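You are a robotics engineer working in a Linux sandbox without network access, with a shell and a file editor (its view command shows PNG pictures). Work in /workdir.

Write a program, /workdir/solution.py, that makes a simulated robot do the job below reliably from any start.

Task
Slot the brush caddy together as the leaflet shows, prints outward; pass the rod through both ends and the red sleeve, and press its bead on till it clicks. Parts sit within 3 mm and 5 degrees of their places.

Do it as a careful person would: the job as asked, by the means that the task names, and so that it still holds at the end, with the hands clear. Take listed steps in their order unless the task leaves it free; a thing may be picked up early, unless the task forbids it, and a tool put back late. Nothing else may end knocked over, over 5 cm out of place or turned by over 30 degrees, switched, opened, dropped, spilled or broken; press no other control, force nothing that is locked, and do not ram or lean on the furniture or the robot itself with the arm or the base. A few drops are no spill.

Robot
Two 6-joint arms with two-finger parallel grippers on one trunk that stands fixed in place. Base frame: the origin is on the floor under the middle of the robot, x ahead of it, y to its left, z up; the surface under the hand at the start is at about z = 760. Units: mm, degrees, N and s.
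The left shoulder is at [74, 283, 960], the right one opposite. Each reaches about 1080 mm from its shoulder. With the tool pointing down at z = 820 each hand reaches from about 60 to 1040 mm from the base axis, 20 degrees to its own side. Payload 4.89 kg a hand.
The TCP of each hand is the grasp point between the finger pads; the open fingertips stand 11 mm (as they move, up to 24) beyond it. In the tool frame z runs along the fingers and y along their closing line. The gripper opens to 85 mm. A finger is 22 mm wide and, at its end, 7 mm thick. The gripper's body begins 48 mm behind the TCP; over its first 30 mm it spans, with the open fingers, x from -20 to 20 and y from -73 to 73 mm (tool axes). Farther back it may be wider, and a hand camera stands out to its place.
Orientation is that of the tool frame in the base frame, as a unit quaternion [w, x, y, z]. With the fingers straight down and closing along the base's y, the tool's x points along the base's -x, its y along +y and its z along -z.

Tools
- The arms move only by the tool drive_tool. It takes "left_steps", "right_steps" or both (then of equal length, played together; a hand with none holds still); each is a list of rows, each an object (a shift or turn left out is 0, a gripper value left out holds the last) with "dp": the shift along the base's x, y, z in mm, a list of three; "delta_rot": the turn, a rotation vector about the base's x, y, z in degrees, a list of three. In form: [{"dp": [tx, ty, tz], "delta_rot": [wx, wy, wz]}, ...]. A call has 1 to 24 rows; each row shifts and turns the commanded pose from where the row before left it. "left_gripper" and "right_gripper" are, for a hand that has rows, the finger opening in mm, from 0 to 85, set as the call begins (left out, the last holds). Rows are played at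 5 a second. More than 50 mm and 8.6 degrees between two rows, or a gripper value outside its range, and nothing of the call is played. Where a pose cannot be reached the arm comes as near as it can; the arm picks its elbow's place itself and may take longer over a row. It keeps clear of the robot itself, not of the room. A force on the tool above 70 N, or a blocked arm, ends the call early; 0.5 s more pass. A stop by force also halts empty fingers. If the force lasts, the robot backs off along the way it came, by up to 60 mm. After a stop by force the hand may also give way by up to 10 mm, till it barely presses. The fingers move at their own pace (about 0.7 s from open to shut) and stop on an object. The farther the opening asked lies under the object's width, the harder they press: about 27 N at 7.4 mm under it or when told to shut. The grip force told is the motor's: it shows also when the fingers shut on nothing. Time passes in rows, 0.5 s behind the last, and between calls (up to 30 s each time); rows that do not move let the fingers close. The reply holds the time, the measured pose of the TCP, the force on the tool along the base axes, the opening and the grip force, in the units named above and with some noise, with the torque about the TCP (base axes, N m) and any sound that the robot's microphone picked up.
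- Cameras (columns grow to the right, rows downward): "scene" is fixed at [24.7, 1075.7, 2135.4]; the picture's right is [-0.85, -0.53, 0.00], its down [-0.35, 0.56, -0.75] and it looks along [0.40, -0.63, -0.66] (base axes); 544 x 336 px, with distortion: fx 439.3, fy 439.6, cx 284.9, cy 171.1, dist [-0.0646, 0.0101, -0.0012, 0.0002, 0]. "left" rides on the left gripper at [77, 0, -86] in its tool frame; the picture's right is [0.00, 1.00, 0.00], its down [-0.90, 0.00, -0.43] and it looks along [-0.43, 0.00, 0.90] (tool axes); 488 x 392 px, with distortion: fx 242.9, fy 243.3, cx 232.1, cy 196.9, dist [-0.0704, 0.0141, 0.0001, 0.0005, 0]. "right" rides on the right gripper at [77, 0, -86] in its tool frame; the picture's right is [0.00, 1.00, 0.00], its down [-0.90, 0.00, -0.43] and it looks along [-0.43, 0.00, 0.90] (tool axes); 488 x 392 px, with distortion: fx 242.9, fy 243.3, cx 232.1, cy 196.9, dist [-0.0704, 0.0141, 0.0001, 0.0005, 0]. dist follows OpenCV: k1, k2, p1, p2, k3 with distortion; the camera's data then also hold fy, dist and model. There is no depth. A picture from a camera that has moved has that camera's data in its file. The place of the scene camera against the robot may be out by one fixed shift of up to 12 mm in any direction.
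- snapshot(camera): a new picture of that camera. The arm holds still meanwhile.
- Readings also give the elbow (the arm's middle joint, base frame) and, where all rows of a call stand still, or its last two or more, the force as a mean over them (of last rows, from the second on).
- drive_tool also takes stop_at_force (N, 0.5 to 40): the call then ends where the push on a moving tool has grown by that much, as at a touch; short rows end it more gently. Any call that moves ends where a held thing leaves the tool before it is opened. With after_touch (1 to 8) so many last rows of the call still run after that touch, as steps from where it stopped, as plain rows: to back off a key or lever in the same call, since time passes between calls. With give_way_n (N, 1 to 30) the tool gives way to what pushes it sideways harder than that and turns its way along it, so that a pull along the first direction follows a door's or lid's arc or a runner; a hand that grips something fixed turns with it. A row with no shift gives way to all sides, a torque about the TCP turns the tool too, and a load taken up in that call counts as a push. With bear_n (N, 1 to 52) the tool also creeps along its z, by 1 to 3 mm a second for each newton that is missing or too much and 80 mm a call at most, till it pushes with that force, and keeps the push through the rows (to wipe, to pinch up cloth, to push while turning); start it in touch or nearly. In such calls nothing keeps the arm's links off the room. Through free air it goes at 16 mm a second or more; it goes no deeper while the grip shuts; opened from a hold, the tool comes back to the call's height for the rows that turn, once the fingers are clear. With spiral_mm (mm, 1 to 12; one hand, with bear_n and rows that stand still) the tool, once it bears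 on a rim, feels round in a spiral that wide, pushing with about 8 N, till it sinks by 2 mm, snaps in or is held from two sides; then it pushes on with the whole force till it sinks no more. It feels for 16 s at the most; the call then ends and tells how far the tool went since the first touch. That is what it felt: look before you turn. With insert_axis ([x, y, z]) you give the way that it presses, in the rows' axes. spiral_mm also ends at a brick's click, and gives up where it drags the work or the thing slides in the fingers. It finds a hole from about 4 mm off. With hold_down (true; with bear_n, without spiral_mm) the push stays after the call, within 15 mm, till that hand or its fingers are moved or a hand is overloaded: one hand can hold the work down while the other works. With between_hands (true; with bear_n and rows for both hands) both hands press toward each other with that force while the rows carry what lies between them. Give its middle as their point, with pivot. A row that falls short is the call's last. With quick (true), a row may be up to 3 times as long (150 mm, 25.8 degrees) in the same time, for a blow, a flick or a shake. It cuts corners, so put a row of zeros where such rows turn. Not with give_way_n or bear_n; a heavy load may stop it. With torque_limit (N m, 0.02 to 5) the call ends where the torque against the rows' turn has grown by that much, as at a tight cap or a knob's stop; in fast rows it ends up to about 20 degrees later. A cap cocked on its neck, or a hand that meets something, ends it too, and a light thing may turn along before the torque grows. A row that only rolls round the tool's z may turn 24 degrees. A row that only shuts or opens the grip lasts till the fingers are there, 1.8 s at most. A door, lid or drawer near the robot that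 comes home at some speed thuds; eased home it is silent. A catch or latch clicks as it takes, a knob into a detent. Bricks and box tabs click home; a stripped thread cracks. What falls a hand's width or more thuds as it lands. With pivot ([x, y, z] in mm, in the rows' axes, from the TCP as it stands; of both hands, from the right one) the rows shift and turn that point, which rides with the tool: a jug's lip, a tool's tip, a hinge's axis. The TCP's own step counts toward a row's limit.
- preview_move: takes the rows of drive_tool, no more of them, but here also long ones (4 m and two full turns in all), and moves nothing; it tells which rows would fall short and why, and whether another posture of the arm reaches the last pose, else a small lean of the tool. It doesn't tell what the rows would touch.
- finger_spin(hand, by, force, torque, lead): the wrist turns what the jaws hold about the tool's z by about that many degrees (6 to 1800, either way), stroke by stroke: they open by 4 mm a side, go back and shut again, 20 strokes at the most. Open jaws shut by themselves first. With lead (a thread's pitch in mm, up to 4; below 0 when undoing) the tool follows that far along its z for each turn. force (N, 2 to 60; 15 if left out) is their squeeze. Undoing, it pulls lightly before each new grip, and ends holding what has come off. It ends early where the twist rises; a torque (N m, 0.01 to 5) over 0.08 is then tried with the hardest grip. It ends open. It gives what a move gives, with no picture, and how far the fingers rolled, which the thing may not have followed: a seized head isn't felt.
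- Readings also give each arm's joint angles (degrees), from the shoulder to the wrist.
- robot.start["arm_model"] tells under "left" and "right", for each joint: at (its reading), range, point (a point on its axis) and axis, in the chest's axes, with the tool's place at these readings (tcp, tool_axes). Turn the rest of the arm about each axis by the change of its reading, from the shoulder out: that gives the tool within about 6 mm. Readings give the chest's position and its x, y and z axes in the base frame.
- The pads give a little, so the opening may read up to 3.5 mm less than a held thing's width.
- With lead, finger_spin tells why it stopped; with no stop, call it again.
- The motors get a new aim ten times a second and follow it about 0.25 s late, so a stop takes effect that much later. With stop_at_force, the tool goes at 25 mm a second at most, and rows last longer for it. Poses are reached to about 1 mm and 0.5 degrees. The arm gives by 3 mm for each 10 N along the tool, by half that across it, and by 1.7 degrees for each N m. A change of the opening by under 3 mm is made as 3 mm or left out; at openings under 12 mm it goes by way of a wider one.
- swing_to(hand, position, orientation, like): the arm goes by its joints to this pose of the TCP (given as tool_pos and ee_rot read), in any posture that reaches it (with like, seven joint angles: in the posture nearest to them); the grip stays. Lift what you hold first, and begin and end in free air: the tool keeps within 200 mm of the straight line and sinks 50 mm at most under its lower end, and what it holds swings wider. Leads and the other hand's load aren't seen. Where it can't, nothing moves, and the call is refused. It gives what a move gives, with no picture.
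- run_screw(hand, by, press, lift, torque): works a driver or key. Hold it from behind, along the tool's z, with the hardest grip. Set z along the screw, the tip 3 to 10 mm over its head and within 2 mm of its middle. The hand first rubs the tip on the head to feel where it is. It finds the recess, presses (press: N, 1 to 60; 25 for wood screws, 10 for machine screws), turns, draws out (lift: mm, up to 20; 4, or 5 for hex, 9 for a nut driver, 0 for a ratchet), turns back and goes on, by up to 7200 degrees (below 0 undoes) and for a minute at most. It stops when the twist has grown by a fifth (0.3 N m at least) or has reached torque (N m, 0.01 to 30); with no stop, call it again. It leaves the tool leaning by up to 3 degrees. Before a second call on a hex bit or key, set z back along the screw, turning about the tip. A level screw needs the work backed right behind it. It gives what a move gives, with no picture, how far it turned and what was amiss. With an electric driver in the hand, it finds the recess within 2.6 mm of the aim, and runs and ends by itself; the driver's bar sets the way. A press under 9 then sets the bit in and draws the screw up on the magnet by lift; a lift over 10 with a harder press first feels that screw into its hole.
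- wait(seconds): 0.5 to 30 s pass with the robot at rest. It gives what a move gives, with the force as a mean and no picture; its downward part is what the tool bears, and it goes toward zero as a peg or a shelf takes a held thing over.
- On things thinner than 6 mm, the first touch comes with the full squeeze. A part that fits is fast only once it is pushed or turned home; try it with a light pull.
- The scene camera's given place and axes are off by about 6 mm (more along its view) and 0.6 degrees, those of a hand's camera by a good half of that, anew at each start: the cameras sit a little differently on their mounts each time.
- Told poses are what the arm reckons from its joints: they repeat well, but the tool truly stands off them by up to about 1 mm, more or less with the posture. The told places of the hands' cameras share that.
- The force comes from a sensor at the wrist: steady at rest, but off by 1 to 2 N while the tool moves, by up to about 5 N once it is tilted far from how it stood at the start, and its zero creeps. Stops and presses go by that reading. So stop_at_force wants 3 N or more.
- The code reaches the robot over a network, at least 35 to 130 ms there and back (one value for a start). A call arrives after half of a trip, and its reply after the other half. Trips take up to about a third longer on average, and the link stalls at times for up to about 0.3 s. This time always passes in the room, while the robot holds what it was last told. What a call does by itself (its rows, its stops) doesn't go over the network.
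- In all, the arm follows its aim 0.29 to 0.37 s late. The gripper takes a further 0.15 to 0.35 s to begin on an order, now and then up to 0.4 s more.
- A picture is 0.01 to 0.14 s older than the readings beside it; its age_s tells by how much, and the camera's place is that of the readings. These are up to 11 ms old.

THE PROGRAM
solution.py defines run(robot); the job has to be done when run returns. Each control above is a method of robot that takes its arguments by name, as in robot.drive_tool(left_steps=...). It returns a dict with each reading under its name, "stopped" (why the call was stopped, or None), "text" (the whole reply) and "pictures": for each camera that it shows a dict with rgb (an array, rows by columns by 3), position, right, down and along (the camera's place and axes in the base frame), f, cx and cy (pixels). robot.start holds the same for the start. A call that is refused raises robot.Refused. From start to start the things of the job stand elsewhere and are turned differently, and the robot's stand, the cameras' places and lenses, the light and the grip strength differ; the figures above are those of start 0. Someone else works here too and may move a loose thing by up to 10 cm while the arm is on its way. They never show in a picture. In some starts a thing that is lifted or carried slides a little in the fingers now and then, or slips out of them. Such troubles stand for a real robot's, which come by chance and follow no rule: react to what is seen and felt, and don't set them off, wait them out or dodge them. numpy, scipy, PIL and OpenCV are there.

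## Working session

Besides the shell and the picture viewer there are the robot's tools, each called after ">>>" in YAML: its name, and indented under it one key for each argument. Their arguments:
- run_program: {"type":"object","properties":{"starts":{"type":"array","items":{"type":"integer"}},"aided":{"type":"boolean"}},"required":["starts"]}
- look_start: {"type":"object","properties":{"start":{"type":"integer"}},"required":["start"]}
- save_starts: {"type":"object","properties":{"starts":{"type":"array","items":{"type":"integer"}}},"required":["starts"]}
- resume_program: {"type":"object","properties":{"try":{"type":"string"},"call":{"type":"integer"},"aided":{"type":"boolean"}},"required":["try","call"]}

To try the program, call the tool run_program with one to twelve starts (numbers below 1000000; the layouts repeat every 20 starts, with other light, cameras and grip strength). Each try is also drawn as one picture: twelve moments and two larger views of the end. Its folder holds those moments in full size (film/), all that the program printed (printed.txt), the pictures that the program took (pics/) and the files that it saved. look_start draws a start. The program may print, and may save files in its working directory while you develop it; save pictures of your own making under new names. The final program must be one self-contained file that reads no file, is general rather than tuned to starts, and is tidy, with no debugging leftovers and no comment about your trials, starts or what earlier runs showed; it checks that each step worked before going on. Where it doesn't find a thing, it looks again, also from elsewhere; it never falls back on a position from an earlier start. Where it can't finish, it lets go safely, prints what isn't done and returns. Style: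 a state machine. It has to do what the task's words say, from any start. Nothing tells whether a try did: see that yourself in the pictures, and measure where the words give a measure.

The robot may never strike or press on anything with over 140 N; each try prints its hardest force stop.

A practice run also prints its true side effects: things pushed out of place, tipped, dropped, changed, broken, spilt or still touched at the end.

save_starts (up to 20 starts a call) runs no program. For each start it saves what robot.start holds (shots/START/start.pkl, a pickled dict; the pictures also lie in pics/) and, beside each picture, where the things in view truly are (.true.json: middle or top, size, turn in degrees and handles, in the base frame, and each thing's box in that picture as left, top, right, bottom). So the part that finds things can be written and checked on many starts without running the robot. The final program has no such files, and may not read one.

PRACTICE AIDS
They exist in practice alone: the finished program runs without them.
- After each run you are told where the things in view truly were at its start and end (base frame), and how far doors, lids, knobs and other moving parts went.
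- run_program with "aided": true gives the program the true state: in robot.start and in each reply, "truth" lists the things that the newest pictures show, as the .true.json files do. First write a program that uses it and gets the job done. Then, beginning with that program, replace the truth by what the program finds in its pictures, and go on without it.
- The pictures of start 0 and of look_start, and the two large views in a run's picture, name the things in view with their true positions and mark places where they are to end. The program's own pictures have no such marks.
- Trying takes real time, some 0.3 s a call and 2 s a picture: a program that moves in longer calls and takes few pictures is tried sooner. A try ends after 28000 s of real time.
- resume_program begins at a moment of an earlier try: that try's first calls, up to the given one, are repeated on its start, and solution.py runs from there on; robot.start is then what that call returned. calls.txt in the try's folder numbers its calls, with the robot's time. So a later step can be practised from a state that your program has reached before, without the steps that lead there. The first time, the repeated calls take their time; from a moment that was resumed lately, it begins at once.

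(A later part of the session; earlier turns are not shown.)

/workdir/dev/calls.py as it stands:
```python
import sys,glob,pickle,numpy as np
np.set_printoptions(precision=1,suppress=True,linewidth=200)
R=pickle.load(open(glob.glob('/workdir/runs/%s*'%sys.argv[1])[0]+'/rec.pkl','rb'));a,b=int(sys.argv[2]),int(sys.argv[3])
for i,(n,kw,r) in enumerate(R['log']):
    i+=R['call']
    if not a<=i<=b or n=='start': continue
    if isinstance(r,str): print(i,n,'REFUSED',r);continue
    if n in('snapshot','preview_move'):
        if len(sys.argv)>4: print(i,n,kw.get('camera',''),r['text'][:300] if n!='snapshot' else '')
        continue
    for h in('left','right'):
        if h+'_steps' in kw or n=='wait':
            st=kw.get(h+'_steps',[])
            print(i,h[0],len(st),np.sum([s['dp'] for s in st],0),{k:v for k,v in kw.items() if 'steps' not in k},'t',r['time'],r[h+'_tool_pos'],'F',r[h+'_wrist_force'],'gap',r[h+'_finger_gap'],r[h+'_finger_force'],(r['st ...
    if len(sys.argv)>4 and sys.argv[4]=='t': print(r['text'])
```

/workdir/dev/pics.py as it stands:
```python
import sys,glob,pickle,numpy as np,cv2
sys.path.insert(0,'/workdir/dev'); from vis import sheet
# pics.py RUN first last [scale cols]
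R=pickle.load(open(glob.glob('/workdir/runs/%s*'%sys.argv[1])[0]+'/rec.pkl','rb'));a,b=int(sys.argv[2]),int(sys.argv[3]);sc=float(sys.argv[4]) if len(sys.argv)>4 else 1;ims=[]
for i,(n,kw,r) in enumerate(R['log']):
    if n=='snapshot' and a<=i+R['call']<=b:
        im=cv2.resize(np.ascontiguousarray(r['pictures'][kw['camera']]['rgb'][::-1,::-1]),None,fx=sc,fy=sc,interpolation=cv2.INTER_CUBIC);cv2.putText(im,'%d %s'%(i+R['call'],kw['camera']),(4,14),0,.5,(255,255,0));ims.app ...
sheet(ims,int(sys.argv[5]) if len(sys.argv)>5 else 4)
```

```bash
cd /workdir; grep -v "fall short" runs/020_start19/log.txt | cut -c1-200 | head -90; python dev/pics.py 020_start19 600 640 0.8 4
```

```text
[hold_sleeve] sleeve #460 t=0 cpu=2
   feel #463 left [-0. -0. -9.] 10N left 0.5 F[1.1 1.3 1.7]
   L #467 sleeve d[-0.3 19.7  0.9] r[ 7.8  0.2 -0.1] 0.77  (M1 0.20/379 0.40/264 | M2 0.29/382 0.59/262 | ..14.. | M14 0.66/361 0.94/255)
   L #470 sleeve d[ 0.  -0.1  0.4] r[ 0.2  0.  -0. ] 0.81  (M15 0.72/364 0.93/291 | M16 0.72/368 0.93/291)
   feel #472 left [ -0.  -0. -36.] 4N left -0.5 F[1.  1.7 0.7]
   L #474 sleeve d[ 0.  -0.4 -0. ] r[ 0.3  0.  -0. ] 0.88  (M17 0.80/139 0.91/275 | M18 0.83/136 0.92/268)
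[pick] rod #475 t=741 cpu=17
   L #479 rod d[-0.4  1.2  0.6] r[-0.2  0.2 -0. ] 0.83  (M19 0.84/515 | M20 0.84/514)
   feel #481 right [  0.   0. -50.] 6N left 0.2 F[ 0.5 -0.3 -0.4]
[thread_rod] rod #484 t=754 cpu=18
!! DROP rod [ -77. -247.   72.] #486
!! Setback in THREAD_ROD (rod): the rod slipped out of the right hand
[search] rod #488 t=758 cpu=18
   F rod 0.75 [ -76.2 -247.6   -2.5] y [-0.1   0.03  0.99] z [ 0.    1.   -0.03]
[pick] rod #518 t=802 cpu=30
   L #523 rod d[-0.1  2.1  0.3] r[-0.2  0.2  0. ] 0.86  (M21 0.86/535 | M22 0.87/534)
   feel #525 right [  0.  -0. -50.] 6N left -0.5 F[ 0.5 -0.1 -0.4]
[thread_rod] rod #528 t=821 cpu=31
   L #532 sleeve d[-0.1  1.2 -0. ] r[-0.2  0.   0. ] 0.94  (M23 0.00/0 0.97/133 | M24 0.00/0 0.98/132)
   L #535 rod d[-0.3  0.1  0.6] r[ 0.6 -0.  -0. ] 0.82  (M25 0.82/385 0.98/19 | M26 0.82/385 0.98/19)
   L #538 rod d[-0.  -0.3  0. ] r[ 0.2  0.  -0. ] 0.86  (M27 0.86/382 0.98/14 | M28 0.86/382 0.98/14)
   feel #540 right [ 0.1 30.   0. ] 4N left 0.2 F[ 0.8 -0.3 -0.6]
   feel #541 right [ 0.2 70.   0.1] 6N left 0.5 F[ 0.8 -0.2 -0.5]
[push_rod] rod #543 t=841 cpu=34
   L #548 rod d[-0.3  1.  -0.9] r[ 2.3 -0.6 -0. ] 0.93  (M29 0.26/31 0.94/286 | M30 0.84/26 0.96/274)
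   L #548 sleeve d[-0.   0.2 -0. ] r[0.5 0.  0. ] 0.80  (M31 0.93/138 0.70/158 | M32 0.93/140 0.71/158)
   feel #553 right [ -0.  -0. -45.] 10N left 0.1 F[ 0.5  0.4 -0.5]
   feel #555 right [  0.3 100.7   0.1] 4N left 0.1 F[ 0.4 -0.3  0.1]
[check_rod] rod #558 t=872 cpu=37
   L #566 rod d[-0.2  0.2 -0.4] r[ 0.3 -0.2  0. ] 0.83  (M33 0.80/56 0.89/90 | M34 0.78/56 0.91/88)
   L #566 sleeve d[1.2 0.9 0.6] r[ 0.1 -0.2  0. ] 0.95  (M35 0.95/279 0.96/263 | M36 0.95/279 0.96/263)
[pick] bead #566 t=883 cpu=41
   L #572 bead d[-0.2 -0.3  0.9] r[0.  0.1 0. ] 0.91  (M37 0.95/104 | M38 0.95/106)
   feel #574 left [ -0.   0. -50.] 6N left -0.1 F[0.6 0.2 1.4]
[offer_bead] bead #577 t=903 cpu=41
!! DROP bead [-14. 145. 109.] #579
   #580 heard: thud
!! Setback in OFFER_BEAD (bead): the bead slipped out of the left hand
[search] bead #581 t=908 cpu=42
   F bead 0.63 0.62 [-11.9 183.6  -2.7] y [ 0.07 -0.66 -0.74] z [-1.   -0.07 -0.03]
[pick] bead #634 t=979 cpu=50
   L #641 bead d[-0.8 -1.7 -2.6] r[2.5 7.3 0. ] 0.67  (M39 0.62/107 | M40 0.63/108 | ..16.. | M54 0.64/105)
   feel #644 left [  0.  -0. -50.] 6N left 15.5 F[ 0.9 -0.2  2.1]
!! Setback in PICK (bead): the bead has something in the fingers' way
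[search] bead #645 t=1014 cpu=55
   F bead 0.66 0.62 [-10.9 183.7  -1.6] y [-0.04  0.79  0.62] z [-1.   -0.06  0.01]
[pick] bead #699 t=1088 cpu=64
!! Setback in PICK (bead): the bead lies where the fingers cannot get at it
[search] bead #706 t=1099 cpu=66
   F bead 0.67 0.61 [-11.2 183.7  -1.7] y [ 0.03 -0.55  0.83] z [-1.    0.01  0.04]
[pick] bead #759 t=1171 cpu=74
   L #768 bead d[-0.3  0.3 -1.5] r[ 7.2 -0.5 -0. ] 0.71  (M55 0.67/98 | M56 0.68/104 | M57 0.73/105)
   feel #770 left [  0.  -12.9 -48.3] 6N left 27.0 F[1.2 0.3 2.6]
!! Setback in PICK (bead): the bead has something in the fingers' way
[search] bead #771 t=1194 cpu=76
   F bead 0.64 0.59 [-11.3 183.7  -1.9] y [ 0.06 -0.8   0.6 ] z [-1.   -0.06  0.02]
[pick] bead #825 t=1269 cpu=85
!! Setback in PICK (bead): the bead lies where the fingers cannot get at it
[search] bead #832 t=1280 cpu=87
   F bead 0.60 0.64 [-11.  183.7  -1.4] y [ 0.07 -0.99 -0.11] z [-1.   -0.07 -0.02]
[pick] bead #885 t=1351 cpu=95
!! Setback in PICK (bead): the bead lies where the fingers cannot get at it
[leave] bead #892 t=1361 cpu=97
!! Not done: bead
!! END #892 t=1361 cpu=97
```

View /tmp/a.png

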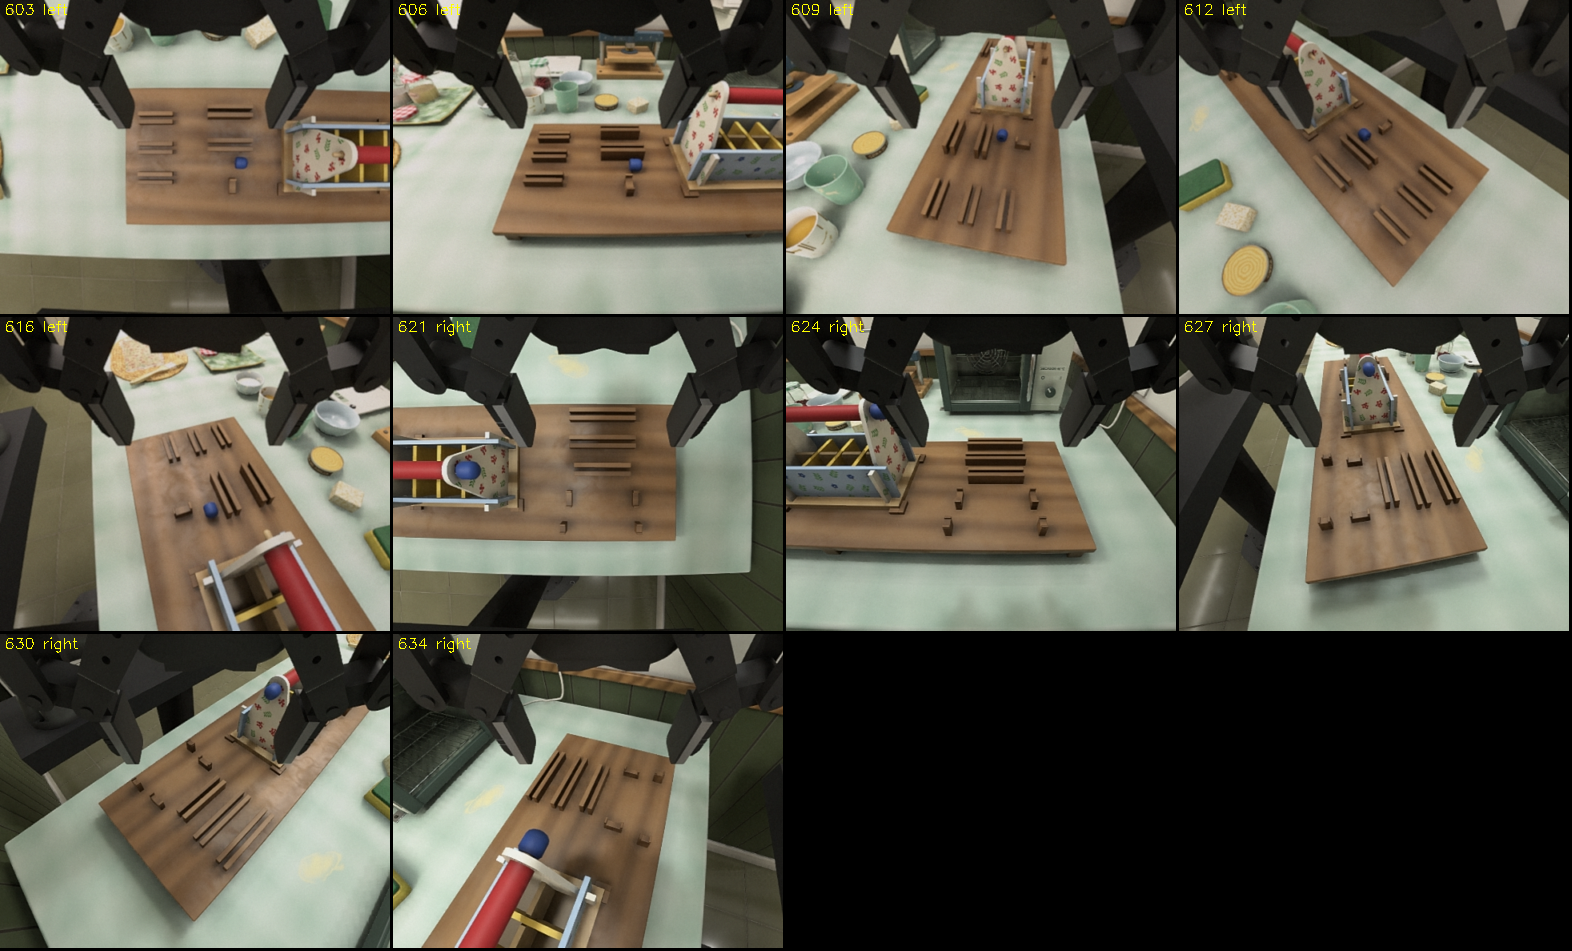

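```bash
cd /workdir; python dev/calls.py 020_start19 635 645 t | grep -v "chest\|elbow\|right_\|moment" | cut -c1-330; python dev/pics.py 020_start19 641 641 2 1; cp /tmp/a.png /tmp/b.png;  python dev/pics.py 020_start19 768 768 2 1; python -c "
import cv2,numpy as np; cv2.imwrite('/tmp/a.png',np.hstack([cv2.imread('/tmp/b.png'),cv2.imread('/tmp/a.png')]))"
```

```text
635 preview_move  every row is in reach
636 r 13 [  20.7 -152.6   48.5] {} t 987.5 [497.9, -380.4, 1071.9] F [0.3, 0.5, -0.4] gap 85.3 0.1 
time: 987.5
left_tool_pos: [499.5, 219.8, 1072.3]
left_ee_rot: [0.001, 0.002, 1.0, -0.001]
left_wrist_force: [0.6, -0.3, 0.9]
left_finger_gap: 85.3
left_finger_force: 0.1
left_joint angles: [8.3, -3.0, 0.0, 103.3, 100.4, 89.9, 8.2]
right joints allow a turn about the tool's z of: [180.0, -160.0]
637 l 1 [0. 0. 0.] {'left_gripper': 42} t 989.0 [499.4, 219.8, 1072.4] F [0.7, 0.0, 0.9] gap 42.4 0.1 
time: 989.0
left_tool_pos: [499.4, 219.8, 1072.4]
left_ee_rot: [0.001, 0.002, 1.0, -0.001]
left_wrist_force: [0.7, 0.0, 0.9]
left_mean force: [0.72, -0.01, 0.99]
left_finger_gap: 42.4
left_finger_force: 0.1
left_joint angles: [8.3, -3.0, 0.0, 103.3, 100.4, 89.9, 8.2]
left joints allow a turn about the tool's z of: [180.0, -160.0]
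638 preview_move  every row is in reach
639 l 24 [  11.2 -116.  -191.6] {} t 994.8 [510.3, 103.8, 880.7] F [0.5, 0.3, 1.3] gap 42.4 0.1 
time: 994.8
left_tool_pos: [510.3, 103.8, 880.7]
left_ee_rot: [-0.001, 0.999, 0.036, 0.017]
left_wrist_force: [0.5, 0.3, 1.3]
left_finger_gap: 42.4
left_finger_force: 0.1
left_joint angles: [21.4, 16.8, 0.0, 112.3, 130.9, 91.0, -154.5]
left joints allow a turn about the tool's z of: [20.0, -330.0]
640 l 1 [0. 0. 0.] {} t 995.6 [510.2, 103.7, 880.9] F [0.5, 0.3, 1.3] gap 42.4 0.0 
time: 995.6
left_tool_pos: [510.2, 103.7, 880.9]
left_ee_rot: [-0.001, 0.999, 0.037, 0.017]
left_wrist_force: [0.5, 0.3, 1.3]
left_mean force: [0.54, 0.32, 1.43]
left_finger_gap: 42.4
left_finger_force: 0.0
left_joint angles: [21.4, 16.8, 0.0, 112.3, 130.9, 90.9, -154.4]
left joints allow a turn about the tool's z of: [20.0, -330.0]
641 snapshot left 
642 l 24 [ 1.9 -0.5  0.9] {} t 1005.6 [511.5, 103.5, 881.5] F [0.5, 0.0, 1.3] gap 42.4 0.0 
time: 1005.6
left_tool_pos: [511.5, 103.5, 881.5]
left_ee_rot: [0.004, -0.108, 0.994, 0.0]
left_wrist_force: [0.5, 0.0, 1.3]
left_finger_gap: 42.4
left_finger_force: 0.0
left_joint angles: [21.1, 17.2, 0.0, 111.1, 128.9, 90.2, 33.4]
left joints allow a turn about the tool's z of: [200.0, -140.0]
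643 l 21 [ 1.7 -0.4  0.7] {} t 1010.1 [513.9, 103.3, 882.3] F [0.6, -0.3, 1.0] gap 42.4 0.2 
time: 1010.1
left_tool_pos: [513.9, 103.3, 882.3]
left_ee_rot: [0.0, 0.976, -0.22, -0.003]
left_wrist_force: [0.6, -0.3, 1.0]
left_finger_gap: 42.4
left_finger_force: 0.2
left_joint angles: [20.9, 17.6, 0.0, 110.2, 127.5, 89.9, 175.5]
left hand out of reach, approached as far as the arm can: row 19 (row 19: joint 6 at its end (1 is at the shoulder); short by 1.0 mm and 7.0 degrees)
left joints allow a turn about the tool's z of: [350.0, 0.0]
644 l 10 [  0.   0. -50.] {'stop_at_force': 6} t 1012.5 [514.0, 103.3, 847.9] F [0.9, -0.2, 2.1] gap 42.4 0.5 stopped in row 9 (left hand): the force on the tool changed 
time: 1012.5
left_tool_pos: [514.0, 103.3, 847.9]
left_ee_rot: [-0.001, 0.975, -0.221, -0.003]
left_wrist_force: [0.9, -0.2, 2.1]
left_finger_gap: 42.4
left_finger_force: 0.5
left_joint angles: [20.9, 20.8, 0.0, 112.0, 132.6, 90.0, 175.4]
left joints allow a turn about the tool's z of: [350.0, 0.0]
stopped in row 9 (left hand): the force on the tool changed by as much as was asked; the commanded pose now lies on the row's line, as far along as the tool got
645 l 5 [ 0.   0.  34.5] {} t 1014.1 [513.9, 103.6, 881.9] F [0.8, -0.2, 1.1] gap 42.4 0.0 
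time: 1014.1
left_tool_pos: [513.9, 103.6, 881.9]
left_ee_rot: [0.0, 0.975, -0.221, -0.003]
left_wrist_force: [0.8, -0.2, 1.1]
left_finger_gap: 42.4
left_finger_force: 0.0
left_joint angles: [20.8, 17.6, 0.0, 110.3, 127.6, 89.9, 175.4]
left joints allow a turn about the tool's z of: [350.0, 0.0]
```

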